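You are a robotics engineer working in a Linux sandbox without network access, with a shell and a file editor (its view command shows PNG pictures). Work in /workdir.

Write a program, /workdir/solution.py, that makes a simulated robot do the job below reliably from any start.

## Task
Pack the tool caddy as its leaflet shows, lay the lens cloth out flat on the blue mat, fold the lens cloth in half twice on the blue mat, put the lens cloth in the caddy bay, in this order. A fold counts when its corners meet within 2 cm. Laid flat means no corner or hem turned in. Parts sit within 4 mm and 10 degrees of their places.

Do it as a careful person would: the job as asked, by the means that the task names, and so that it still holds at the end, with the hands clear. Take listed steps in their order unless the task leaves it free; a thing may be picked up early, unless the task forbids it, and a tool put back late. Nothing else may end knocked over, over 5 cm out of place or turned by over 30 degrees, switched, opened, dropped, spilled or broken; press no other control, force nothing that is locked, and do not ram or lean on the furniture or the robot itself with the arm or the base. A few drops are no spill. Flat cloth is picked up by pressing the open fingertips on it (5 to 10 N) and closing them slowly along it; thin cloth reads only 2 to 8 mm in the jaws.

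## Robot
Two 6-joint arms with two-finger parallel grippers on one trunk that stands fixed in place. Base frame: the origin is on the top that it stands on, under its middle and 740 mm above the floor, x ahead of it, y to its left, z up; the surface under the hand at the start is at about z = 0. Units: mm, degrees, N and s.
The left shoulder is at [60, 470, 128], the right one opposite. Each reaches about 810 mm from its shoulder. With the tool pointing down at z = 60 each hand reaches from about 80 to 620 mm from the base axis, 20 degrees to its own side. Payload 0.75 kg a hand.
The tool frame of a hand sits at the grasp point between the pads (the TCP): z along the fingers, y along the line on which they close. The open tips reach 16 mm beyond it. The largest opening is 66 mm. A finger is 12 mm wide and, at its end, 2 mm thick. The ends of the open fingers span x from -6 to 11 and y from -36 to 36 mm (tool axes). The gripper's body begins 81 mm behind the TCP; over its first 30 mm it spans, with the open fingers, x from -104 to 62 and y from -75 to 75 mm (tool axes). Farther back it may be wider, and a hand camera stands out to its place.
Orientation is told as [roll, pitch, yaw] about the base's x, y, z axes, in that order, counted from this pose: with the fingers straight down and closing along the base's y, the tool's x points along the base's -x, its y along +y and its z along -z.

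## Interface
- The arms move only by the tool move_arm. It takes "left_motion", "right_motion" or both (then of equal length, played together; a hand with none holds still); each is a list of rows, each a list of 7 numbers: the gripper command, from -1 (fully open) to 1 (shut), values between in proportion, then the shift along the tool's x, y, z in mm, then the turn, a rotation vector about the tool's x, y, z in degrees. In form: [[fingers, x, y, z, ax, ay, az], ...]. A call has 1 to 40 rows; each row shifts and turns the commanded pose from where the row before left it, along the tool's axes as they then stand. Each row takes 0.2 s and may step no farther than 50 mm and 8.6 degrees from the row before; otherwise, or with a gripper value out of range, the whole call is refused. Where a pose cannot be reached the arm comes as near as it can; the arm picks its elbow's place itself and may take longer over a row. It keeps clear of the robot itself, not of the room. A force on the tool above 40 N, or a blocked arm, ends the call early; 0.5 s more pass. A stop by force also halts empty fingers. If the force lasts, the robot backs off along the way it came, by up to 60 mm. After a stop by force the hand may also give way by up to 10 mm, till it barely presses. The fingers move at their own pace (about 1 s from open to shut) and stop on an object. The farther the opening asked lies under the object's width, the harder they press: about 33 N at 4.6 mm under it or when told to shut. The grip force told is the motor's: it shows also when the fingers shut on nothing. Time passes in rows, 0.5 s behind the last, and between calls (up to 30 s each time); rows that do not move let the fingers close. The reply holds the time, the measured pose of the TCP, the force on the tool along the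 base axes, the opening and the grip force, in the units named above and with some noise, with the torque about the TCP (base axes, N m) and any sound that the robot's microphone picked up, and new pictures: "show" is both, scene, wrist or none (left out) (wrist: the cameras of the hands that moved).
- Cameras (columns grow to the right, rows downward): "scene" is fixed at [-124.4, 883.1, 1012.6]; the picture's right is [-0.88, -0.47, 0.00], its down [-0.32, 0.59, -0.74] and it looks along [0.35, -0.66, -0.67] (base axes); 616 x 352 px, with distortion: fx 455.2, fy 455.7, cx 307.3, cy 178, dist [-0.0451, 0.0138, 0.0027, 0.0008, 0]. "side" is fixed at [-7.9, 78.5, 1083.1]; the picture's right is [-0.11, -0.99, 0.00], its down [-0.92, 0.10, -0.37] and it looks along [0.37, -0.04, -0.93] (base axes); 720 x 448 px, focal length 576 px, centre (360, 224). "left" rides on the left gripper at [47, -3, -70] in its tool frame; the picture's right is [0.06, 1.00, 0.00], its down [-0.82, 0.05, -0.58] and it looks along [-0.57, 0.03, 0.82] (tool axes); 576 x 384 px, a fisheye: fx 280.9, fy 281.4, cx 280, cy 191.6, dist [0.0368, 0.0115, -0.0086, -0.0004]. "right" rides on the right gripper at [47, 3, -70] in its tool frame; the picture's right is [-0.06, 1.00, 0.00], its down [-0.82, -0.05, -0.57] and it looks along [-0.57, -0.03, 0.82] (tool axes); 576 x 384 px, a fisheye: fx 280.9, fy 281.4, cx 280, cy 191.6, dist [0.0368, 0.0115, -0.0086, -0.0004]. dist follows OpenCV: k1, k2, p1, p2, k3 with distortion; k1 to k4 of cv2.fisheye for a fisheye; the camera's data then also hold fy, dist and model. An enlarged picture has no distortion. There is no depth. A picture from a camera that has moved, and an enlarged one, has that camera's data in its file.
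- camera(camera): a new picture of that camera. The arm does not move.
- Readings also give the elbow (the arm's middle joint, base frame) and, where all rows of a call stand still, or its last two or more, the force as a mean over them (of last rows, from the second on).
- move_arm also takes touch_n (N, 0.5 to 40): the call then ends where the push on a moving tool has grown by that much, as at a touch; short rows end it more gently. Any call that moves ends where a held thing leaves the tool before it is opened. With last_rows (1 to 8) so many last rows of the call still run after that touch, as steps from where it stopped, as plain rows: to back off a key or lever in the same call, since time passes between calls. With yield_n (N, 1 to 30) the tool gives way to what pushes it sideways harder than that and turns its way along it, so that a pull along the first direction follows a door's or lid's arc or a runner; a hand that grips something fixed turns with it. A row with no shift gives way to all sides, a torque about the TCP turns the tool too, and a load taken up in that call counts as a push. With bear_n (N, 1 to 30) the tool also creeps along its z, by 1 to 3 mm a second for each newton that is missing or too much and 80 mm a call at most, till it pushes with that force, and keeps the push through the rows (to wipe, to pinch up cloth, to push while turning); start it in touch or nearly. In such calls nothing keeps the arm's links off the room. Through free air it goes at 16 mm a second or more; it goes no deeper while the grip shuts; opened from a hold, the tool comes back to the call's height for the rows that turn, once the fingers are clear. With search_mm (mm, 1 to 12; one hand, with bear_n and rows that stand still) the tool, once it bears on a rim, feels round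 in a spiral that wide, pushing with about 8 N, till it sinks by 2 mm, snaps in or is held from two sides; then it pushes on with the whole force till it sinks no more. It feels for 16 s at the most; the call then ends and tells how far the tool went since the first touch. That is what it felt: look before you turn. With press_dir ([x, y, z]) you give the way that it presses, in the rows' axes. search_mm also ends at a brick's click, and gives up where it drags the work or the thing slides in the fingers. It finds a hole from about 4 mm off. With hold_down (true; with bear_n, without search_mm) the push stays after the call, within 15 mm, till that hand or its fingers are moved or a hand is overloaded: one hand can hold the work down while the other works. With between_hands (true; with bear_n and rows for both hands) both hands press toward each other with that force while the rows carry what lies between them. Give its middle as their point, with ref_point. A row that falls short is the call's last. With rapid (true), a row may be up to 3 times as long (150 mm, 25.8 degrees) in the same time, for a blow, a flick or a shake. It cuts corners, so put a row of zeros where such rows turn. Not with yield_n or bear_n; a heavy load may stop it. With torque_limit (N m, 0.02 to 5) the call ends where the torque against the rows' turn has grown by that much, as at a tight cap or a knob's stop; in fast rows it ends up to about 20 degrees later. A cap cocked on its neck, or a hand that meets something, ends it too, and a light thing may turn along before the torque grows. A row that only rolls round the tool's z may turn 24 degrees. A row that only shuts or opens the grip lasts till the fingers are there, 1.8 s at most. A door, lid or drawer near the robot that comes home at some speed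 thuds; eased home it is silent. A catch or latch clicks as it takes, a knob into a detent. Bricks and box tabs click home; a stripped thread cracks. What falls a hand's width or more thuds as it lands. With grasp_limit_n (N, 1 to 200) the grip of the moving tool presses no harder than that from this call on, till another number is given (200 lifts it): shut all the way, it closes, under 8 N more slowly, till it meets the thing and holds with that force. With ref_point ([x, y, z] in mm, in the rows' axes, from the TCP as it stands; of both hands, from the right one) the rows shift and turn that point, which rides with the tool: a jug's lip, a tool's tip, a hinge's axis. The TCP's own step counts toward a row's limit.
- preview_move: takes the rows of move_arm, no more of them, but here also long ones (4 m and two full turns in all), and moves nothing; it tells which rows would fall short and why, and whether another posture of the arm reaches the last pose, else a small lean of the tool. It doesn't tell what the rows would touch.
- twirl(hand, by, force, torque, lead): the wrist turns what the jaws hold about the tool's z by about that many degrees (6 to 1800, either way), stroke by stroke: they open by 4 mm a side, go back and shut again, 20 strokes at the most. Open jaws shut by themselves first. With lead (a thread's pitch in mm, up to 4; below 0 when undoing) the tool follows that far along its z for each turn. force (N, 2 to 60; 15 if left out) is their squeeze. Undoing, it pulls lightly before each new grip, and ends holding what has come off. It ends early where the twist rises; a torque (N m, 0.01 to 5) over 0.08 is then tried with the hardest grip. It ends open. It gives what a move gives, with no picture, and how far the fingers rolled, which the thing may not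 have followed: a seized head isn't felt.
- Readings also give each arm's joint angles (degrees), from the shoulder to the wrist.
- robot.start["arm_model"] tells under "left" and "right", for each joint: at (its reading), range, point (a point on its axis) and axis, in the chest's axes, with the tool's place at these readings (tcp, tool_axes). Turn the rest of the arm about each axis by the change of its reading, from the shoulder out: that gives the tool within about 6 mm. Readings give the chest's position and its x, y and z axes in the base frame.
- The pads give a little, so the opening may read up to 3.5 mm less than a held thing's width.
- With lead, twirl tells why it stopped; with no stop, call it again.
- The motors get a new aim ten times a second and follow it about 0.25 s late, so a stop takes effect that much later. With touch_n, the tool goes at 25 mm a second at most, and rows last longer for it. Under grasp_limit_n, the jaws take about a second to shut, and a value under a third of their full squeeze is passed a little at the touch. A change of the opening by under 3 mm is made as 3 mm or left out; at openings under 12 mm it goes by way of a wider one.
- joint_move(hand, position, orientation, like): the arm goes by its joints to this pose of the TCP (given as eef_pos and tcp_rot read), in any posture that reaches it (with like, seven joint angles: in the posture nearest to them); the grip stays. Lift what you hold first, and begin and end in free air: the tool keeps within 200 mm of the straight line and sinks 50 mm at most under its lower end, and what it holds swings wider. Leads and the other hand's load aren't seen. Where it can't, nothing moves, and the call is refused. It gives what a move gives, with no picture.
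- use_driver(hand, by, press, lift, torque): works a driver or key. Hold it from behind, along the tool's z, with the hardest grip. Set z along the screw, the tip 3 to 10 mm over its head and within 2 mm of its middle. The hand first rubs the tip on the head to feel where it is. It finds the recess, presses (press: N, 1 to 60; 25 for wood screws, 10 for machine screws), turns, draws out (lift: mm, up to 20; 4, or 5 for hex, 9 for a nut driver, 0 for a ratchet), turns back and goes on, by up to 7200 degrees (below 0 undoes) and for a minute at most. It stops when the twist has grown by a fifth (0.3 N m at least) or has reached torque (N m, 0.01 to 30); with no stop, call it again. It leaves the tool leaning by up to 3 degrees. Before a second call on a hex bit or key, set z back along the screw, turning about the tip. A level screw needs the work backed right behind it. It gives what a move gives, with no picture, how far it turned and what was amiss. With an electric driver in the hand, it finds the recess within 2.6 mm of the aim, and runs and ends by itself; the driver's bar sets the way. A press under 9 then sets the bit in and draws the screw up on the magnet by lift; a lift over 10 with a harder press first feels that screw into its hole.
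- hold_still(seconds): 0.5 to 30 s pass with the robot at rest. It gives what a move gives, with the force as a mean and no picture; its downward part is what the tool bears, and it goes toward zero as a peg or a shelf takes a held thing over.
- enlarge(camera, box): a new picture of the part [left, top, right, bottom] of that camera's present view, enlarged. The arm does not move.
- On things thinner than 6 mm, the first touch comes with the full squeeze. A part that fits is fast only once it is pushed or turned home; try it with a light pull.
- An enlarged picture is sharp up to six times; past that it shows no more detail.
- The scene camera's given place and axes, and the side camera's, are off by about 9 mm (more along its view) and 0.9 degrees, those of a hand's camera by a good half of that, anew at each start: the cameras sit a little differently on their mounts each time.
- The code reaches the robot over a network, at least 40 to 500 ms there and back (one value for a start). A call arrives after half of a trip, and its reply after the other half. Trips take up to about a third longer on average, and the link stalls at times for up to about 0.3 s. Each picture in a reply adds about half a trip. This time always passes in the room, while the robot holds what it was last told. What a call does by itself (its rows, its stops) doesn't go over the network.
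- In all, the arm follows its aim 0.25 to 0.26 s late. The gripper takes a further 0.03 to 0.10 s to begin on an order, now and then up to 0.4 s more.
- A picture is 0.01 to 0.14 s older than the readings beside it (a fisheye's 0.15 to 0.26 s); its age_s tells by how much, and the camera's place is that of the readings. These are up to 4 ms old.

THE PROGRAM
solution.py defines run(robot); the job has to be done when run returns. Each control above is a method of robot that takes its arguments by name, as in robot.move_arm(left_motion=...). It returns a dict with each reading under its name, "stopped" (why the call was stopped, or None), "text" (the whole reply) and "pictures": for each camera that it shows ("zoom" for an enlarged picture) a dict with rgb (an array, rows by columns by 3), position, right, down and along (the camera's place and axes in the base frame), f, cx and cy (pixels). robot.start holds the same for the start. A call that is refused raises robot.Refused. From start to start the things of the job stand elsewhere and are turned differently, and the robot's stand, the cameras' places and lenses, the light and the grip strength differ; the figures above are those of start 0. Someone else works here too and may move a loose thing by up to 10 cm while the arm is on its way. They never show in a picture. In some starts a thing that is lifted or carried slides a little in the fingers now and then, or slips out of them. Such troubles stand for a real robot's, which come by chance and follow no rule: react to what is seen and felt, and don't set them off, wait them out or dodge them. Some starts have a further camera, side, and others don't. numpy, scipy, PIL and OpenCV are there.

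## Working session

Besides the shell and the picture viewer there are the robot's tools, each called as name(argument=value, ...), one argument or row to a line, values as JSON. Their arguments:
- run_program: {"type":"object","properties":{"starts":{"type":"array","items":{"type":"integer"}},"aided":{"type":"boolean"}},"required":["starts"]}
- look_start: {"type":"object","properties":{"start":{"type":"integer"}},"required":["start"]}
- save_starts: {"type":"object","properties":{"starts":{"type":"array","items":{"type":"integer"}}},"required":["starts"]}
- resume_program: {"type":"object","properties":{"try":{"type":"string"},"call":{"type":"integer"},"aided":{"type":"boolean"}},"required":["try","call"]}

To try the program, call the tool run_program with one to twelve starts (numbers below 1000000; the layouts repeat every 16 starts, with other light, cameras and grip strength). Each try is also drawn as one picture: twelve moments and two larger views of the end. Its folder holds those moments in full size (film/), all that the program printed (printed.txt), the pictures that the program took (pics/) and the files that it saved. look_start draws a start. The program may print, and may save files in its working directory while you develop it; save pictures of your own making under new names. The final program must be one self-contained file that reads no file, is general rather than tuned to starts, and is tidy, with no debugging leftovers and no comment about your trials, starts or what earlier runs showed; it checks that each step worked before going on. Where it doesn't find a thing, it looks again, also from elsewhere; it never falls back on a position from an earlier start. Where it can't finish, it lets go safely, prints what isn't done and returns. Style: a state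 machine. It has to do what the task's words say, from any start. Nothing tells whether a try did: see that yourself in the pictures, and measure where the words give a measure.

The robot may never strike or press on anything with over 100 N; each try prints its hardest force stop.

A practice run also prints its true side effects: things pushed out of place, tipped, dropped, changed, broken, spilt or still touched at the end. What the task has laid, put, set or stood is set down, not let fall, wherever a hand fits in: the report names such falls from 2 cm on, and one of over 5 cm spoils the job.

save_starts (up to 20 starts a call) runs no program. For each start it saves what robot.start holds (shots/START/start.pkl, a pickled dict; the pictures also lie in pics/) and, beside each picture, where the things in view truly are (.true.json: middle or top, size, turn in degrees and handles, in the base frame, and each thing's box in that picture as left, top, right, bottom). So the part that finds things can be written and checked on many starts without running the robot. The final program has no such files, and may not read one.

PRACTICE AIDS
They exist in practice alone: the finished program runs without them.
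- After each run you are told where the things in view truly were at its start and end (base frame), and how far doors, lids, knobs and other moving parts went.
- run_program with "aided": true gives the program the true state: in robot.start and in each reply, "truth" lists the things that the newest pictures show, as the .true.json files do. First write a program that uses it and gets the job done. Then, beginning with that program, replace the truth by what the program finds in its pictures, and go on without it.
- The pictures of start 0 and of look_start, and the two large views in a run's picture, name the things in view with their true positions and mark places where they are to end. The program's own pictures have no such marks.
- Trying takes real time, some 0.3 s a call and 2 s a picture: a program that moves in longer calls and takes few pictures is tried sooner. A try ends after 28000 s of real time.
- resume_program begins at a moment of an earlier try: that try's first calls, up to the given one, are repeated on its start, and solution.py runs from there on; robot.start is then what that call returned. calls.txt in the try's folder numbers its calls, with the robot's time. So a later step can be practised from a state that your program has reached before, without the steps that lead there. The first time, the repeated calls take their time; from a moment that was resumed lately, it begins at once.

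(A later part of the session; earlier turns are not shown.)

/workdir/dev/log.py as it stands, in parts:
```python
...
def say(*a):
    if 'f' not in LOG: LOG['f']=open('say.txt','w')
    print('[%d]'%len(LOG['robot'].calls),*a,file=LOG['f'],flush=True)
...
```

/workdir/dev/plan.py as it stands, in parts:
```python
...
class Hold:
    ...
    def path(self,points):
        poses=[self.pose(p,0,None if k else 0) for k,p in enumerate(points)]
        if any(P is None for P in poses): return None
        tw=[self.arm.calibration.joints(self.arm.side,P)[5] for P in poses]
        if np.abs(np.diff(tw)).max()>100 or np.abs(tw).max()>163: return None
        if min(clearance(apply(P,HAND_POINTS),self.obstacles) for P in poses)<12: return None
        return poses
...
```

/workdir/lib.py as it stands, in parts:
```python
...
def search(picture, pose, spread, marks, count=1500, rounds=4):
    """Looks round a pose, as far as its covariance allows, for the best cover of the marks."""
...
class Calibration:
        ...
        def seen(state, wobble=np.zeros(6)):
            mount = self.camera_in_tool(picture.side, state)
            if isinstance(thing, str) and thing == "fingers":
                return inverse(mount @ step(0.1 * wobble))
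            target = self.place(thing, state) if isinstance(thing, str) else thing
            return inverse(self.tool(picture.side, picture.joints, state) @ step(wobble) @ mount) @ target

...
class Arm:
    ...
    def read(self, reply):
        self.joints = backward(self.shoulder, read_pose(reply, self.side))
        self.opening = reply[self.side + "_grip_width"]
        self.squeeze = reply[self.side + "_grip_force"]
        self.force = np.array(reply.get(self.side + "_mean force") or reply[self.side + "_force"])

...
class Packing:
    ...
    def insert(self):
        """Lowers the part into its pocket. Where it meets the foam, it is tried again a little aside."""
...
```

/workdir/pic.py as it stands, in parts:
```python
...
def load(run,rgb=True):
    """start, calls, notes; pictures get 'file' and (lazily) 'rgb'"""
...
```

```bash
cd /workdir && cat src/h_outline.py && cat dev/x9.py && cat res.py && cat dev/e8.py
```

```text
# ---------------------------------------------------------------- seeing the cloth

CLOTH, LAYER = 240.0, 2.0


def fit_rectangle(points, pose, half, give=0.0, doubt=20.0):
    """Pose and half sizes of the rectangle, near a given one, whose sides meet most of the points.

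    Its sizes may change by about give, and its turn by about doubt.
    """
    change = np.zeros(5)
    prior = np.diag(1 / np.array([50.0, 50.0, doubt, give + 1e-3, give + 1e-3]) ** 2)
    for scale in (16, 16, 10, 6, 4, 3, 2, 2):
        local = apply(inverse(pose @ upright(*change[:3])), points)[:, :2]
        excess = np.abs(local) - half - change[3:]
        across = np.eye(2)[excess.argmax(1)]
        normals, errors = across * np.sign(local), excess.max(1)
        slopes = np.c_[normals, np.radians(local[:, 0] * normals[:, 1] - local[:, 1] * normals[:, 0]), across]
        weights = 0.1 / (1 + (errors / np.where(errors > 0, 2 * scale, scale)) ** 2) ** 2
        change += np.linalg.solve(prior + slopes.T @ (slopes * weights[:, None]),
                                  slopes.T @ (weights * errors) - prior @ change)
    return pose @ upright(*change[:3]), half + change[3:]


def best_rectangle(points, half, give, guesses):
    def misfit(fit):
        local = apply(inverse(fit[0]), points)[:, :2]
        return np.minimum(np.abs((np.abs(local) - fit[1]).max(1)), 8).mean()

    return min((fit_rectangle(points, guess, half, give) for guess in guesses), key=misfit)


def cloth_at(picture, points):
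    return picture.shows(points) & (sample(picture.colours["yellow"], picture.project(points)) > 0.5)


@dataclass
class Corner:
    pose: np.ndarray        # where the two hems meet, with x along one of them
    side: int               # the other hem runs to the left of that (1) or to the right (-1)
    missing: float          # how far the cloth stays away from that place

    @property
    def point(self):
        return self.pose[:3, 3]

    def inward(self, along, across):
        return apply(self.pose, (along, across * self.side, 0))


class Outline:
    """What the cloth covers round a place, as seen from above in some pictures."""

    def __init__(self, pictures, middle, reach, height, solids=(), cell=1.25):
        self.low, self.cell, self.height = np.asarray(middle[:2]) - reach, cell, height
        ticks = np.arange(0, 2 * reach, cell)
        points = level(self.low + grid(ticks, ticks), height)
        coarse = level(self.low + cell + grid(ticks[::3], ticks[::3]), height)
        cover = np.full(len(points), np.nan)
        for picture in pictures:
            eye = picture.camera[:3, 3]
            hidden = hidden_by(solids, eye, coarse, 4).reshape(len(ticks[::3]), -1)
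            hidden = hidden.repeat(3, 0).repeat(3, 1)[:len(ticks), :len(ticks)].ravel()
            seen = picture.shows(points) & (unit(eye - points)[:, 2] > 0.4) & ~hidden
            cover = np.fmin(cover, np.where(seen, sample(picture.colours["yellow"], picture.project(points)), np.nan))
        cover = cover.reshape(len(ticks), -1)
        unseen = np.isnan(cover)
        nearest = ndimage.distance_transform_edt(unseen, return_distances=False, return_indices=True)
        mask = self._largest(cover[tuple(nearest)] > 0.5, ~unseen)
        self.area = mask.sum() * cell ** 2
        depths = ndimage.distance_transform_edt(mask) - ndimage.distance_transform_edt(~mask)
        self.depths = (depths * cell).astype(np.float32)
        rim = mask & ~ndimage.binary_erosion(mask)
        sure = ndimage.binary_erosion(~unseen, iterations=2)
        self.points = points[(rim & sure).ravel()]
        self.in_view = len(self.points) / max(1, rim.sum())
        self.middle = points[mask.ravel()].mean(0) if mask.any() else points.mean(0)

    @staticmethod
    def _largest(mask, seen):
        """The patch of which most was seen, with the dark lines between its folds closed."""
        mask = cv2.morphologyEx(mask.astype(np.uint8), cv2.MORPH_CLOSE, np.ones((5, 5), np.uint8))
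        labels, count = ndimage.label(mask)
        sizes = np.bincount(labels[seen], minlength=count + 2)[1:]
        return ndimage.binary_fill_holes(labels == sizes.argmax() + 1)

    def depth(self, points):
        """How far inside the outline points lie; below zero outside."""
        return sample(self.depths, ((np.asarray(points)[..., :2] - self.low) / self.cell)[..., ::-1])

    def edge(self, start, way):
        """Where the outline is left on the way out from a point."""
        line = start + np.arange(0, 300, 0.5)[:, None] * way
        return line[(self.depth(line) < 0).argmax()]

    def inside(self, point, depth):
        """The spot nearest to a point that lies so deep inside the outline."""
        spots = point + level(grid(span(50, 2), span(50, 2)), 0)
        return spots[(np.linalg.norm(spots - point, axis=1) + 10 * np.maximum(depth - self.depth(spots), 0)).argmin()]

    def corner(self, way, side, near=None):
        """The corner from which the cloth spreads along the heading way and to one side of it."""
        points = self.points
        if near is not None:
            points = points[np.linalg.norm(points - near, axis=1) < 60]
        if len(points) < 20:
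            return None
        tip = points[(points @ about_z(way + 45 * side)[:, 0]).argmin()]
        to_middle = upright(CLOTH / 2, side * CLOTH / 2)
        square, _ = best_rectangle(points[np.linalg.norm(points - tip, axis=1) < 50], np.full(2, CLOTH / 2), 0.0,
                                   [upright(*tip[:2], way + turned, self.height) @ to_middle for turned in (0, -25, 25)])
        pose = square @ inverse(to_middle)
        return Corner(pose, side, max(0.0, -float(self.depth(pose[:3, 3]))))

    def rectangle(self, half, give=0.0):
        """Pose and half sizes of the rectangle that fits best."""
        return best_rectangle(self.points, np.array(half), give,
                              [upright(*self.middle[:2], yaw, self.height) for yaw in span(45, 15)])
def corner_near(w,p):
    t=true_cloth(w)
    return '' if t is None else ' '.join(ints(q) for q in t[0] if np.linalg.norm(q-p)<45)
spy(Hands,'smooth',lambda h,r,s:say('    stroke layers',s.layers,'end',ints(s.end),'|',corner_near(h.place,s.end)))
spy(Cloth,'lifts_clear',lambda c,r,*a:say('    lifts clear',r))
def close_view(c,arm,p,tag):
    w=c.place; w.make_room(arm,p); arm.set_opening(WIDEST)
    poses=sorted([gaze(p,170,c.ahead+y,a,slant=28) for a in (-28,-16) for y in (0,90,-90,180)],key=lambda P:abs(arm.twist(P)-arm.joints[5]))
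    pose=next((P for P in poses if arm.at_ease(P) and abs(arm.twist(P))<165 and hand_gap(P,WIDEST,w.furniture)>20),None)
    if pose is None: return say('    no close view')
    pic=w.view(arm,pose); n=len(w.robot.calls); u,v=pic.project(p[None])[0]
    w.robot.enlarge(camera=arm.side,box=[int(u-80),int(v-80),int(u+80),int(v+80)])
    w.robot.note('corner',tag,arm.side,n,p,pic.camera,true_cloth(w),yaw_of(w.mat))
def after(name,f):
    g=getattr(Cloth,name)
    def h(c):
        r=g(c); f(c); return r
    h.__name__=name; setattr(Cloth,name,h)
def views1(c):
    if not c.tries['fold twice']:
        for side in (-1,1): close_view(c,c.left,c.outline.corner(c.ahead-90,-side).inward(10,10),'one%d'%side)
def views2(c): close_view(c,c.left,c.outline.corner(c.ahead,-1).inward(12,12),'two')
def views3(c): close_view(c,c.right,c.outline.corner(c.ahead+180,1).inward(12,12),'bay')
after('check_first_fold',views1); after('check_second_fold',views2); after('check_bay',views3)
def nudge2(h,start,shift,f=Hands.nudge):
    if start[2]>BAY_FLOOR: views3(LOG['c'])
    f(h,start,shift); say('    nudge',ints(start),ints(shift),'tip',*[ints(a.tip) for a in h.holds],'|',cloth_line(h.place))
Hands.nudge=nudge2
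def setup(robot,f=setup):
    w,p,c=f(robot); LOG['c']=c; c.STOW_STACK=(2.5,4.0,5.5)[int(abs(robot.start['left_eef_pos'][0]))%3]; say('stow stack',c.STOW_STACK); return w,p,c
"""res.py RUNPREFIX : per start, the true corners at the cloth's stages (relative to corner 0)"""
import sys,glob,re,numpy as np
def C(line):
    m=re.search(r'(-?\d+,-?\d+,-?\d+ ){4}open',line)
    return m and np.array([list(map(int,p.split(','))) for p in m[0].split()[:4]])
def rel(c): return ' '.join('%d,%d,%d'%tuple(p-c[0]) for p in c[[3,2,1]])+' (%d/%d)'%tuple(max(np.linalg.norm((a-b)[:k]) for a in c for b in c) for k in (2,3))
for d in sorted(glob.glob('runs/'+sys.argv[1]+'*')):
    state=None; out=[]
    for line in open(d+'/say.txt'):
        m=re.search(r'>> (\w+)',line)
        if m: state=m[1]
        c=C(line)
        if 'FAILED' in line or 'Error' in line: out.append(line.strip()[:70])
        if c is None or 'overview' not in line: continue
        if state=='check_first_fold':
            k=np.argsort(c[:,0]); n,f=k[:2],k[2:]; d1=lambda p:'%d,%d,%d'%tuple(c[p[c[p,2].argmax()]]-c[p[c[p,2].argmin()]])
            out.append('F1 '+d1(n)+' '+d1(f))
        if state in('check_second_fold','square_up','check_bay','align_layers'):
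            if state=='check_second_fold' or 'order' not in dir(): pass
            out.append(state[-3:]+' '+' '.join('%d,%d,%d'%tuple(p-(0,0,0)) for p in (c-c[c[:,2].argmin()]*(1,1,0)))+' (%d/%d)'%tuple(max(np.linalg.norm((a-b)[:k]) for a in c for b in c) for k in (2,3)))
    print(d[-2:],' | '.join(out))
def zoom(w,arm,tag,box=(190,70,370,230)):
    r=w.robot.enlarge(camera=arm.side,box=list(box))
    say('   ',tag,'tip',arm.tip.round(1),'o%.1f'%arm.opening,'F',ints(arm.force),'|',cloth_line(w))
def pinch2(h,pinches):
    tracks={arm:p.closing for arm,p in pinches.items()}; shifts=h.press(first(tracks),9.0)
    n=max(map(len,tracks.values())); T={arm:(t[:1]*n+t)[-n:] for arm,t in tracks.items()}
    arm=next(iter(pinches)); k=len(np.arange(0,pinches[arm].draw+8,4.0)); zoom(h.place,arm,'pressed')
    for a,b in ((0,k),(k,n-3),(n-3,n)):
        h.lead({x:t[a:b] for x,t in T.items()},shifts=shifts); zoom(h.place,arm,'step')
    h.lead({arm:[p.lifted] for arm,p in pinches.items()},8,look=True); zoom(h.place,arm,'lifted')
Hands.pinch=pinch2
def nudge2(h,start,shift,f=Hands.nudge):
    f(h,start,shift); say('    nudge',ints(start),ints(shift),'tip',*[ints(a.tip) for a in h.holds],'|',cloth_line(h.place))
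Hands.nudge=nudge2
```

```bash
cd /workdir && python3 res.py 039 && python3 res.py 045
```

```text
56 F1 -6,-1,1 -5,10,14 | F1 -1,0,3 1,13,14 | old 0,0,3 -7,-18,17 -15,-3,6 0,4,5 (23/26) | _up 0,0,8 -11,-3,24 -2,13,10 9,-2,9 (20/25) | bay 0,0,8 -9,-4,28 -2,1,27 2,-8,17 (11/22)
57 [203] FAILED the left battery could not be packed | [208] FAILED the cloth's hem is out of reach
58 [255] FAILED a part for the caddy cannot be found | [262] FAILED the cloth's hem is out of reach
59 F1 -8,-2,12 -1,10,10 | old 0,0,3 4,-7,17 -8,10,3 -6,-1,6 (20/25) | _up 0,0,9 5,-29,22 15,-16,10 -3,-5,15 (29/32) | bay -7,4,19 -7,-12,28 0,0,8 -7,4,24 (16/24)
60 [229] FAILED a part for the caddy cannot be found | F1 0,-1,12 0,0,0 | F1 3,-2,11 -11,10,14 | F1 3,-2,11 -9,51,11 | F1 3,-2,11 -20,55,10 | F1 3,-2,11 -33,49,12 | [394] FAILED the cloth could not be folded a second time
61 [264] FAILED the solder pump does not go into its pocket | F1 -4,4,4 -1,14,2 | old 0,0,3 1,-1,18 -14,8,10 -2,2,3 (17/19) | _up 0,0,8 -5,-18,25 -1,11,19 -1,-2,9 (29/29) | bay 0,0,9 -8,-12,34 0,3,31 0,1,18 (17/28)
62 F1 -2,-3,14 -6,9,1 | old 0,0,3 -7,-2,19 -17,9,9 -4,0,3 (19/20) | _up 0,0,8 -4,-6,24 6,11,18 0,-1,9 (19/20) | bay 0,0,8 -6,-8,27 0,-10,27 -1,-2,15 (10/21)
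63 [123] FAILED the solder spool does not go into its pocket | [127] FAILED the cloth's hem is out of reach
64 F1 -3,1,2 3,5,8 | F1 0,-1,2 0,0,0 | F1 0,-1,2 0,0,0 | F1 0,-1,2 0,0,0 | F1 0,-1,3 0,0,0 | [384] FAILED the cloth could not be folded a second time
65 F1 0,1,7 0,0,0 | F1 2,-5,7 -3,3,8 | F1 2,-5,7 5,2,9 | F1 2,-5,7 5,5,5 | F1 2,-5,7 6,5,2 | [323] FAILED the cloth could not be folded a second time
66 F1 4,-3,10 1,-3,7 | old 0,0,3 13,8,5 -1,5,15 5,-5,4 (15/17) | _up 0,0,8 6,-28,11 0,-9,22 -5,-9,12 (28/28) | bay 0,0,8 1,-17,12 0,-6,25 -2,-1,17 (17/18)
67 F1 -6,-1,8 -3,11,7 | F1 3,0,9 -14,21,1 | F1 3,-1,8 0,0,0 | F1 5,-1,9 0,0,0 | F1 5,-1,8 0,0,0 | [406] FAILED the cloth could not be folded a second time
46 F1 -4,-5,11 -2,13,9 | old 29,-12,4 0,-10,14 0,0,1 22,-13,4 (31/31) | _up 7,-50,10 -3,-12,18 0,0,8 4,-44,9 (50/50) | bay 3,-4,9 -8,23,27 -19,28,11 0,0,8 (38/38)
```

```bash
cd /workdir && cat off.py && cat dev/full.py && cat dev/log.py | head -120 && grep -v why runs/039_start56/say.txt | tail -42 | cut -c1-220
```

```text
"""offline: restore the program's state at a logged cloth state"""
import pic,pickle,numpy as np,solution as S
from solution import *
class Stop(Exception): pass
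class Bot:
    Refused=Stop
    def __init__(s,r): s.start=r; s.calls=[]
    def __getattr__(s,n): raise Stop(n)
def states(run,name):
    st,calls,notes=L=pic.load(run)
    return L,[(n[0],notes[i+1][2]) for i,n in enumerate(notes) if n[1]=='state' and n[2]==name]
def picture(w,calls,n,side=None):
    r=calls[n-1][2]; side=side or next(iter(r['pictures'])); pic.rgb(r['pictures'][side]); a=getattr(w,side); a.read(r); return a.picture(r)
def at(L,n,snap):
    r=L[1][n-1][2]; b=Bot(r); S.LOG['robot']=b; S.LOG['f']=open('tmp/off.txt','w'); S.FROM='x'
    w=S.restore(b,pickle.loads(snap)); S.begin=lambda r:w
    return S.setup(b)
def spy(cls,name,show):
    f=getattr(cls,name)
    def g(self,*a,**k):
        r=f(self,*a,**k)
        try: show(self,r,*a)
        except Exception: say('spy',name,traceback.format_exc()[-200:])
        return r
    g.__name__=name; setattr(cls,name,g)
def ints(v): return ','.join('%d'%round(x) for x in np.ravel(v))
def true_cloth(w):
    for name,kw,r in LOG['robot'].calls[::-1][:3]:
        c=truth(r,'lens cloth')
        if c:
            maty=round((w.mat[1,3]-40)/50)*50+40; C=apply(w.mat@inverse(upright(370,maty)),np.array(c[0]['own_corners'],float))
            return C,c[0]['lies_open'],c[0]['top_z']
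def cloth_line(w):
    t=true_cloth(w); return '' if t is None else ' '.join(ints(p) for p in t[0])+' open %.2f top %d'%t[1:]
def held_line(p,r,picture):
    g=p.grasp; say('    held in_hand',(inverse(PADS)@g.in_hand)[:3,3].round(1),g.in_hand[:3,2].round(3),'open',p.arm.opening,'off',p.offset.round(1))
    LOG['robot'].note('held',p.part.pocket,picture.tool,picture.camera,g.in_hand.copy())
spy(Packing,'see_held',held_line)
spy(Packing,'see_caddy',lambda p,r,*a:say('    caddy',r and (r.matches,round(r.share,2),r.change.round(1)),'bias',((p.bias@p.arm.pose)-p.arm.pose)[:3,3].round(1)))
spy(Packing,'observe',lambda p,r,*a:say('    seen',r,' '.join('%.2f'%q.score for q in p.loose)))
spy(Body,'settle',lambda b,r,arm,pose:say('    settle',r,(arm.pose-pose)[:3,3].round(1),step_between(arm.pose,pose)[3:].round(1)))
spy(Cloth,'overview',lambda c,o,*a:(say('  overview area %.3f in view %.2f'%(o.area/CLOTH**2,o.in_view),'| true',cloth_line(c.place)),LOG['robot'].note('outline',o.points.astype(np.float32),true_cloth(c.place))))
spy(Pinch,'fitted',lambda q,r,*a:say('    fitted',r if r is None else (r.anchor-q.anchor)[:2].round(1),'G%.0f aside %.0f'%(q.depth,q.aside)))
spy(Cloth,'lay_on',lambda c,r,*a:say('    under',*[ints(p) for p in a[0].values()]))
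spy(Hands,'plan',lambda h,r,*a:say('  plan',r,r is not None and [(x.arm.side[0],x.side,int(x.lean)) for x in h.holds.values()]))
spy(Hands,'press',lambda h,r,st,*a:say('    press',*['%s F%s off %s tilt %s'%(a.side[0],ints(a.force),(a.pose-h.holds[a].pose(s))[:3,3].round(1),step_between(h.holds[a].pose(s),a.pose)[3:5].round(1)) for a,(s,) in st.items()]))
spy(Hands,'pinch',lambda h,r,ps:say('    pinch',*['%s at %s G%d o%.1f'%(a.side[0],ints(p.anchor),p.depth,a.opening) for a,p in ps.items()]))
def lead_line(h,r,tracks,*a):
    if 'pictures' in h.place.reply and h.place.reply['pictures'] or len(next(iter(tracks.values())))==1 and next(iter(tracks.values()))[0].point[2]>200:
        say('    lead',*['%s %s o%.1f F%s'%(a.side[0],ints(a.tip),a.opening,ints(a.force)) for a in tracks],'|',cloth_line(h.place) if h.place.reply['pictures'] else '')
spy(Hands,'lead',lead_line)
def drive(w,p,c,state):
    while state:
        name=state.__name__; owner=state.__self__; t0=time.process_time()
        if owner is c or name=='choose': w.robot.note('state',name); snap(w)
        if owner is c: say('>>',name)
        try: state=state()
        except Failed as e:
            say('FAILED',e); print('FAILED',e)
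            if owner is c and name=='turn_over' and c.outline.area>0.88*CLOTH**2: state=c.fold_once; continue
            if owner is c: break
            w.grip([w.right],WIDEST); w.park(w.right); state=c.find; continue
        g=p.grasp; extra=''
        if owner is p:
            if name in('choose','approach') and g and p.part and p.part.pose is not None:
                T=g.tool(p.part.pose); extra=f'at {p.part.pose[:3,3].round(1)} yaw {yaw_of(T@frame(rotation=POINTING_DOWN)):.0f} lean {180-tilt_of(T):.0f} open {g.opening:.0f}'
            if name in('align','insert','sink'): extra=f'off {p.offset.round(1)} F {p.arm.force}'
            if name=='press_home': extra=f'proud {p.proud:.1f}'
            say(name,p.part and p.part.pocket,extra,'t=%d cpu=%.1f'%(w.reply['time_s'],time.process_time()-t0))
        else:
            if name=='inspect': extra='area %.3f '%(c.outline.area/CLOTH**2)+'lacking %.1f at %s'%(c.lacking,ints(c.flaw))
            if name in('check_first_fold','check_second_fold'): extra='shape %s %.1f %s'%(ints(c.shape[0][:2,3]),yaw_of(c.shape[0]),(2*c.shape[1]).round(1))
            say('<<',name,extra,'t=%d cpu=%.1f'%(w.reply['time_s'],time.process_time()-t0))
            if name in globals().get('STOP',()): break
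    print({k if isinstance(k,str) else k[0]+'*':v for k,v in (p.tries+c.tries).items() if v>1},int(w.reply['time_s']))
def setup(robot):
    w=begin(robot); p=Packing(w,None); c=Cloth(w,p); p.then=c.find
    if 'FROM' in globals():
        for part in p.parts: part.packed,part.pose=True,w.caddy@part.seats()[0]
        c.hands=Hands(w,w.furniture+[s.placed(w.caddy) for s in ROUND_BAY]+[block((-200,200),(MAT_HALF+15,500),(0,12),500).placed(w.mat)],p.bodies())
    return w,p,c
def trial(robot):
    w,p,c=setup(robot); state=p.survey
    if 'FROM' in globals():
        state=getattr(c,FROM)
        if FROM=='lift': c.overview(c.on_mat(-20,-15),3)
        if FROM=='fold_twice':
            state=c.check_first_fold; w.look(w.left); C=true_cloth(w)[0]; c.lower={-1:C[0],1:C[1]}
    drive(w,p,c,state)
def why(h,r,*choices):
    if r is not None: return
    for tracks in choices:
        for arm,track in tracks.items():
            for side in (1,-1):
                out=[]
                for st in track:
                    ok=[(lean,Hold(arm,side,lean).pose(st)) for lean in span(40,4)]; ok=[(l,P) for l,P in ok if arm.at_ease(P) and abs(arm.twist(P))<163]
                    good=[l for l,P in ok if h._room(arm,[st],[P])>7]
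                    out.append('%d..%d'%(min(good),max(good)) if good else 'room' if ok else 'reach')
                say('  why',arm.side,side,' '.join(out))
            say('  why pts',' '.join(ints(st.point) for st in track))
if "WHY" in globals(): spy(Hands,"plan",why)
def inspect2(c,f=Cloth.inspect):
    r=f(c)
    if 'FORCE_TURN' in globals() and r.__name__=='fold_once' and not c.tries['turn over']: say('  would fold now'); return c.turn_over
    return r
inspect2.__name__='inspect'; Cloth.inspect=inspect2
import pickle, time, base64, traceback
LOG={}
def say(*a):
    if 'f' not in LOG: LOG['f']=open('say.txt','w')
    print('[%d]'%len(LOG['robot'].calls),*a,file=LOG['f'],flush=True)
class Logged:
    def __init__(self, robot):
        self._robot=robot; self.start=robot.start; self.Refused=robot.Refused; self.calls=[]; self.notes=[]
    def __getattr__(self, name):
        def call(**kw):
            r=getattr(self._robot,name)(**kw)
            slim=dict(r); slim['pictures']={k:{**v,'rgb':int(v['rgb'].sum())} for k,v in r.get('pictures',{}).items()}
            self.calls.append((name,kw,slim))
            if r.get('stopped') or 'out of reach' in r['text']: say('  call',name,'stopped:',(r['stopped'] or 'OUT OF REACH')[:90])
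            return r
        return call
    def note(self,*a): self.notes.append((len(self.calls),)+a)
    def save(self):
        pickle.dump((dict(self.start),self.calls,self.notes),open('log.pkl','wb'))
def snapshot(body):
    return dict(room=(body.right_edge,), cal=body.calibration.__dict__, arms={a.side:(a.aim,a.grip,a.friction.__dict__) for a in (body.left,body.right)})
def restore(robot,snap):
    body=Workplace.__new__(Workplace); body.robot=robot; body.reply=robot.start
    body.calibration=Calibration.__new__(Calibration); body.calibration.__dict__.update(snap['cal'])
    body.left,body.right=(Arm(robot,body.calibration,s) for s in ('left','right'))
    for a in (body.left,body.right):
        a.aim,a.grip,f=snap['arms'][a.side]; a.friction.__dict__.update(f); a.lost=False
    body.locator=Locator(body.calibration)
    body.backdrop=[s.placed(body.caddy) for s in (LEAFLET,WALL)]; body.right_edge=body.caddy[1,3]-470
    return body
def snap(body,tag=''):
    body.robot.note('snap',pickle.dumps(snapshot(body))); pass
def begin(robot):
    if 'SNAPS' in globals(): return restore(robot,pickle.loads(base64.b64decode(SNAPS[min(SNAPS,key=lambda t:abs(t-robot.start['time_s']))])))
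    w=Workplace(robot); w.get_ready(); snap(w); return w
def shot(w,box=None,cam='side'):
    r=w.robot.enlarge(camera=cam,box=box) if box else w.robot.camera(camera=cam)
    c=truth(r,'lens cloth')
    if c: print(' [%d]'%len(w.robot.calls),' '.join('%d,%d,%d'%tuple(p) for p in c[0]['own_corners']),c[0]['lies_open'],int(c[0]['top_z']))
    return c[0] if c else None
def truth(reply,name):
    return [t for t in (reply.get('truth') or []) if t['name']==name]
def run(robot):
    np.set_printoptions(suppress=True,precision=2,linewidth=200)
    robot=LOG['robot']=Logged(robot)
    try: trial(robot)
    except Exception: say(traceback.format_exc()); print(traceback.format_exc()[-300:])
    finally: robot.save()
[304]     lead l 432,100,18 o1.6 F3,-3,-1 r 447,8,20 o1.9 F6,7,1 | 236,117,3 433,99,17 433,107,37 237,118,6 open 0.45 top 38
[304]     pinch l at 440,103,2 G25 o1.6 r at 449,7,2 G28 o1.9
[305]     lead l 419,102,40 o1.6 F-3,0,-2 r 438,12,42 o1.9 F0,1,-1 | 236,117,3 420,101,39 423,109,59 237,118,6 open 0.42 top 60
[305]     lifts clear True
[307]     lead l 257,105,16 o1.6 F2,-5,0 r 256,11,20 o1.9 F3,4,1 | 236,117,3 257,103,15 261,112,36 234,120,6 open 0.25 top 38
[308]     lead l 242,107,48 o28.4 F2,0,0 r 240,9,48 o28.4 F2,2,-2 | 236,117,3 245,98,19 220,111,5 235,120,6 open 0.28 top 26
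[309]   plan 0 [('l', 1, 0)]
[312]     lead l 277,106,52 o12.4 F1,-2,0 | 236,117,3 245,98,19 220,111,5 235,120,6 open 0.28 top 26
[315]     press l F-2,3,6 off [-0.2  1.  -1.4] tilt [-0.1 -0.2]
[317]     lead l 250,107,52 o65.9 F1,-1,-1 | 236,117,3 235,100,20 220,113,6 234,120,5 open 0.27 top 23
[317]     stroke layers 4 end 228,106,2 | 236,117,3 235,100,20 220,113,6 234,120,5
[317]   plan 0 [('l', 1, 0)]
[320]     lead l 277,9,52 o12.2 F2,-3,0 | 236,117,3 235,100,20 220,113,6 234,120,5 open 0.27 top 23
[323]     press l F-3,9,5 off [ 0.4 -2.4 -1.3] tilt [-0.1 -0.3]
[325]     lead l 249,10,51 o65.9 F2,-4,0 | 236,117,3 230,99,17 222,114,6 236,121,5 open 0.28 top 20
[325]     stroke layers 4 end 226,10,2 | 
[326]     under 234,116,4 232,1,4
[326] << fold_twice  t=964 cpu=1.4
[326] >> check_second_fold
[328]   overview area 0.285 in view 1.00 | true 236,117,3 229,99,17 221,114,6 236,121,5 open 0.28 top 20
[330] << check_second_fold shape 281,58 0.2 [126.9 132.7] t=980 cpu=0.6
[330] >> stow
[330]   plan 0 [('r', -1, 20)]
[333]     lead r 343,58,53 o28.4 F-4,-4,-2 | 236,117,3 229,99,17 221,114,6 236,121,5 open 0.28 top 20
[333]     fitted [0. 0.] G16 aside 0
[336]     press r F-1,-4,16 off [1.2 0.3 1.6] tilt [ 0.  -0.4]
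[338]     lead r 330,58,20 o1.9 F5,6,0 | 236,117,3 234,102,19 221,115,6 236,122,5 open 0.27 top 27
[338]     pinch r at 329,58,2 G16 o1.9
[339]     lead r 483,-194,24 o1.9 F-1,1,2 | 521,-84,8 510,-86,24 519,-71,10 530,-86,10 open 0.27 top 41
[341] << stow  t=1015 cpu=0.3
[341] >> square_up
[342]   overview area 0.287 in view 1.00 | true 521,-84,8 510,-87,24 519,-71,10 530,-86,9 open 0.29 top 26
[344]   plan None False
[344]   plan None False
[344]   plan 0 [('r', -1, 40)]
[346]     lead r 499,-110,58 o0.0 F-2,-1,-1 | 521,-84,8 510,-87,24 519,-71,10 530,-86,9 open 0.29 top 26
[349]     nudge 499,-109,9 47,48,0 tip 549,-57,54 | 567,-42,8 558,-46,28 565,-41,27 569,-50,17 open 0.23 top 42
[349] << square_up  t=1041 cpu=0.5
[349] >> check_bay
[353]   overview area 0.247 in view 1.00 | true 567,-42,8 558,-46,28 565,-41,27 569,-50,17 open 0.23 top 42
[354]     no close view
[354] << check_bay  t=1066 cpu=0.5
```

```bash
cd /workdir && cat > tmp/f1.py <<'E'
import sys,glob,pickle,numpy as np,re
sys.path.insert(0,'.')
import pic
from lib import *
for d in sorted(glob.glob('runs/03[79]_*')):
    st,calls,notes=pickle.load(open(d+'/log.pkl','rb'))
    state=None; seen=set(); txt=open(d+'/say.txt').read()
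    m=re.search(r'>> fold_once\n\[\d+\]\s+plan (\d)',txt)
    for n in notes:
        if n[1]=='state': state=n[2]
        if n[1]=='outline' and state=='check_first_fold' and state not in seen and n[3] is not None:
            seen.add(state); P=n[2]; C=n[3][0]
            k=np.argsort(C[:,0]); out=[]
            for pair,sg in ((k[:2],1),(k[2:],-1)):
                b,t=C[pair[C[pair,2].argmin()]],C[pair[C[pair,2].argmax()]]
                row=[]
                for a in (8,20,40,70):
                    q=P[np.abs(P[:,0]-(b[0]+sg*a))<3]; row.append('%d/%+d'%(np.ptp(q[:,1]),q[:,1].max()-b[1]))
                q=P[(P[:,1]>b[1]-30)&(P[:,1]<b[1]-8)]; ex=(sg*b[0]-(sg*q[:,0]).min())
                out.append('%+3d %+3d %2d  [%s] x%+d'%(*(t-b),' '.join(row),ex))
            print(d[-2:],m and m[1],' | '.join(out))
E
python3 tmp/f1.py
```

```text
46 1  -4  -4 11  [118/+0 118/+0 123/+4 127/+7] x+4 |  -1 +13  9  [121/+13 121/+13 123/+13 128/+14] x+0
48 1  +0  +0  0  [117/-1 117/+0 122/+4 125/+7] x+2 |  -7 +12  9  [119/+12 119/+10 122/+10 125/+10] x-1
49 0  +0 -10  3  [125/-3 121/-6 117/-10 120/-8] x+0 |  -3  -3  1  [118/-2 118/-4 118/-6 118/-7] x+0
50 0  +3  -6  9  [120/-2 120/-3 120/-4 125/-1] x+1 |  -3  +0  5  [120/+0 120/+0 118/-2 117/+0] x+1
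51 1  -2  -3 14  [117/-1 117/+0 121/+3 127/+9] x+5 |  -8 +14  8  [123/+13 125/+13 126/+13 130/+13] x-1
52 1  +0  -1  5  [117/-1 118/+0 119/+1 123/+2] x+0 |  -2  +5 10  [117/+6 118/+6 119/+9 123/+13] x+0
53 1  -2  +3  8  [119/+4 119/+4 123/+7 126/+7] x+1 |  +2  +5  8  [118/+5 118/+5 121/+8 126/+10] x+4
56 1  -6  +0  1  [116/-2 116/-4 121/+0 126/+2] x+7 |  -4 +10 14  [120/+11 120/+9 121/+11 127/+14] x-2
59 1  -7  -1 12  [120/+0 120/+1 121/+3 125/+7] x+8 |  +0 +10 10  [118/+10 120/+10 121/+10 123/+11] x+0
60 1  +0  +0 12  [116/+0 117/+0 121/+2 125/+3] x+0 |  +0  +0  0  [118/-2 118/-2 118/-2 122/+0] x+4
61 1  -4  +3  4  [121/+4 122/+5 123/+5 128/+9] x+3 |  -1 +13  2  [122/+14 122/+14 122/+14 126/+16] x+1
62 1  -2  -2 14  [117/-1 118/+0 120/+1 127/+7] x+2 |  -5  +9  1  [118/+7 120/+7 118/+5 125/+9] x+0
64 1  -2  +1  2  [121/+4 120/+3 123/+5 126/+7] x+0 |  +3  +4  8  [116/+4 116/+4 120/+7 127/+12] x+3
65 0  +0  +0  7  [122/+2 121/+2 120/+2 120/+2] x+0 |  +0  +0  0  [105/-2 106/-2 106/-5 111/-2] x+4
66 0  +3  -3 10  [121/-3 121/-3 122/-3 125/-3] x-2 |  +0  -3  7  [122/-1 121/-1 118/-1 121/+3] x+7
67 1  -5  -1  8  [120/+0 120/+0 122/+1 126/+3] x+4 |  -3 +10  7  [121/+10 120/+8 120/+8 126/+12] x+0
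```

```bash
cd /workdir && cat > tmp/lost.py <<'E'
import glob,re
tot=0
for d in sorted(glob.glob('runs/03[679]_*')):
    state=None; prev={}; out=[]
    for line in open(d+'/say.txt'):
        m=re.search(r'>> (\w+)',line)
        if m: state=m[1]; prev={}; out.append(state[:4] if not state.startswith('fold') else 'F'+state[5])
        if ' lead ' in line:
            for s,o in re.findall(r' ([lr]) [-\d,]+ o([\d.]+)',line):
                o=float(o)
                if 0.9<prev.get(s,0)<12 and o<0.9: out.append('LOST-'+s+line.split()[0])
                prev[s]=o
        if ' pinch ' in line:
            for s,o in re.findall(r' ([lr]) at [-\d,]+ G\d+ o([\d.]+)',line):
                if float(o)<0.9: out.append('miss-'+s)
    print(d[5:8],d[-2:],' '.join(o for o in out if o not in('find','chec')))
E
python3 tmp/lost.py
```

```text
036 32 fetc lift fetc lift lift lay insp smoo insp smoo insp smoo insp smoo insp smoo insp smoo insp smoo insp smoo Fo
036 33 fetc lift miss-l miss-l miss-l lift fetc lift lift fetc lift lay insp smoo insp smoo insp smoo insp smoo insp smoo insp smoo insp smoo insp smoo
036 34 fetc lift lay insp smoo insp smoo insp smoo insp smoo insp smoo insp smoo insp smoo insp smoo Fo
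036 35 fetc lift lay insp smoo insp smoo insp Fo Ft miss-l stow
036 36 fetc lift fetc lift lay insp smoo insp smoo insp smoo insp smoo insp smoo insp smoo insp smoo insp smoo Fo
036 37 fetc lift fetc lift lift lay insp smoo insp smoo insp smoo insp smoo insp smoo insp smoo insp smoo insp smoo
036 38 fetc lift lift fetc lift lift fetc lift fetc lift
036 39 fetc lift miss-r miss-r lay insp smoo insp smoo insp smoo insp smoo insp smoo insp smoo insp smoo insp smoo Fo
036 40 fetc lift fetc lift lift lay insp smoo insp Fo Ft stow miss-r miss-r
036 41 fetc lift fetc lift lay insp Fo
036 42 fetc lift miss-l miss-l miss-l lift miss-l miss-l lift lay insp Fo Ft stow
036 43 fetc lift fetc lift lay insp smoo insp smoo insp smoo insp smoo insp smoo insp smoo insp smoo insp smoo
037 44 fetc
037 45 fetc lift fetc
037 46 fetc lift lay insp turn insp turn insp smoo insp Fo Ft stow LOST-r[344]
037 47 fetc
037 48 fetc lift lay insp turn insp Fo Ft
037 49 fetc lift lay insp turn insp turn insp turn insp Fo Ft stow
037 50 fetc lift lay insp turn insp smoo insp Fo Ft miss-r stow
037 51 fetc lift lay insp turn insp Fo Ft stow
037 52 fetc lift lay insp smoo insp smoo insp turn insp Fo Ft stow miss-r
037 53 fetc lift lay insp turn insp Fo Ft stow
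037 54 fetc lift lay insp turn insp turn insp turn insp turn insp turn insp turn Fo insp turn
037 55 fetc lift lay insp turn insp turn insp turn insp turn insp turn insp turn Fo insp turn
039 56 fetc lift lay insp turn insp Fo Ft Ft stow squa
039 57 fetc
039 58 fetc
039 59 fetc lift lay insp turn insp Fo Ft stow squa
039 60 fetc lift miss-r lay insp turn insp Fo Ft Ft Ft Ft Ft
039 61 fetc lift lay insp turn insp Fo Ft stow squa
039 62 fetc lift lay insp turn insp Fo Ft stow squa
039 63 fetc
039 64 fetc lift lay insp turn insp Fo Ft Ft Ft Ft Ft
039 65 fetc lift lay insp turn insp Fo Ft Ft Ft Ft Ft
039 66 fetc lift lay insp turn insp Fo Ft stow squa
039 67 fetc lift lay insp turn insp Fo Ft Ft Ft Ft Ft
```

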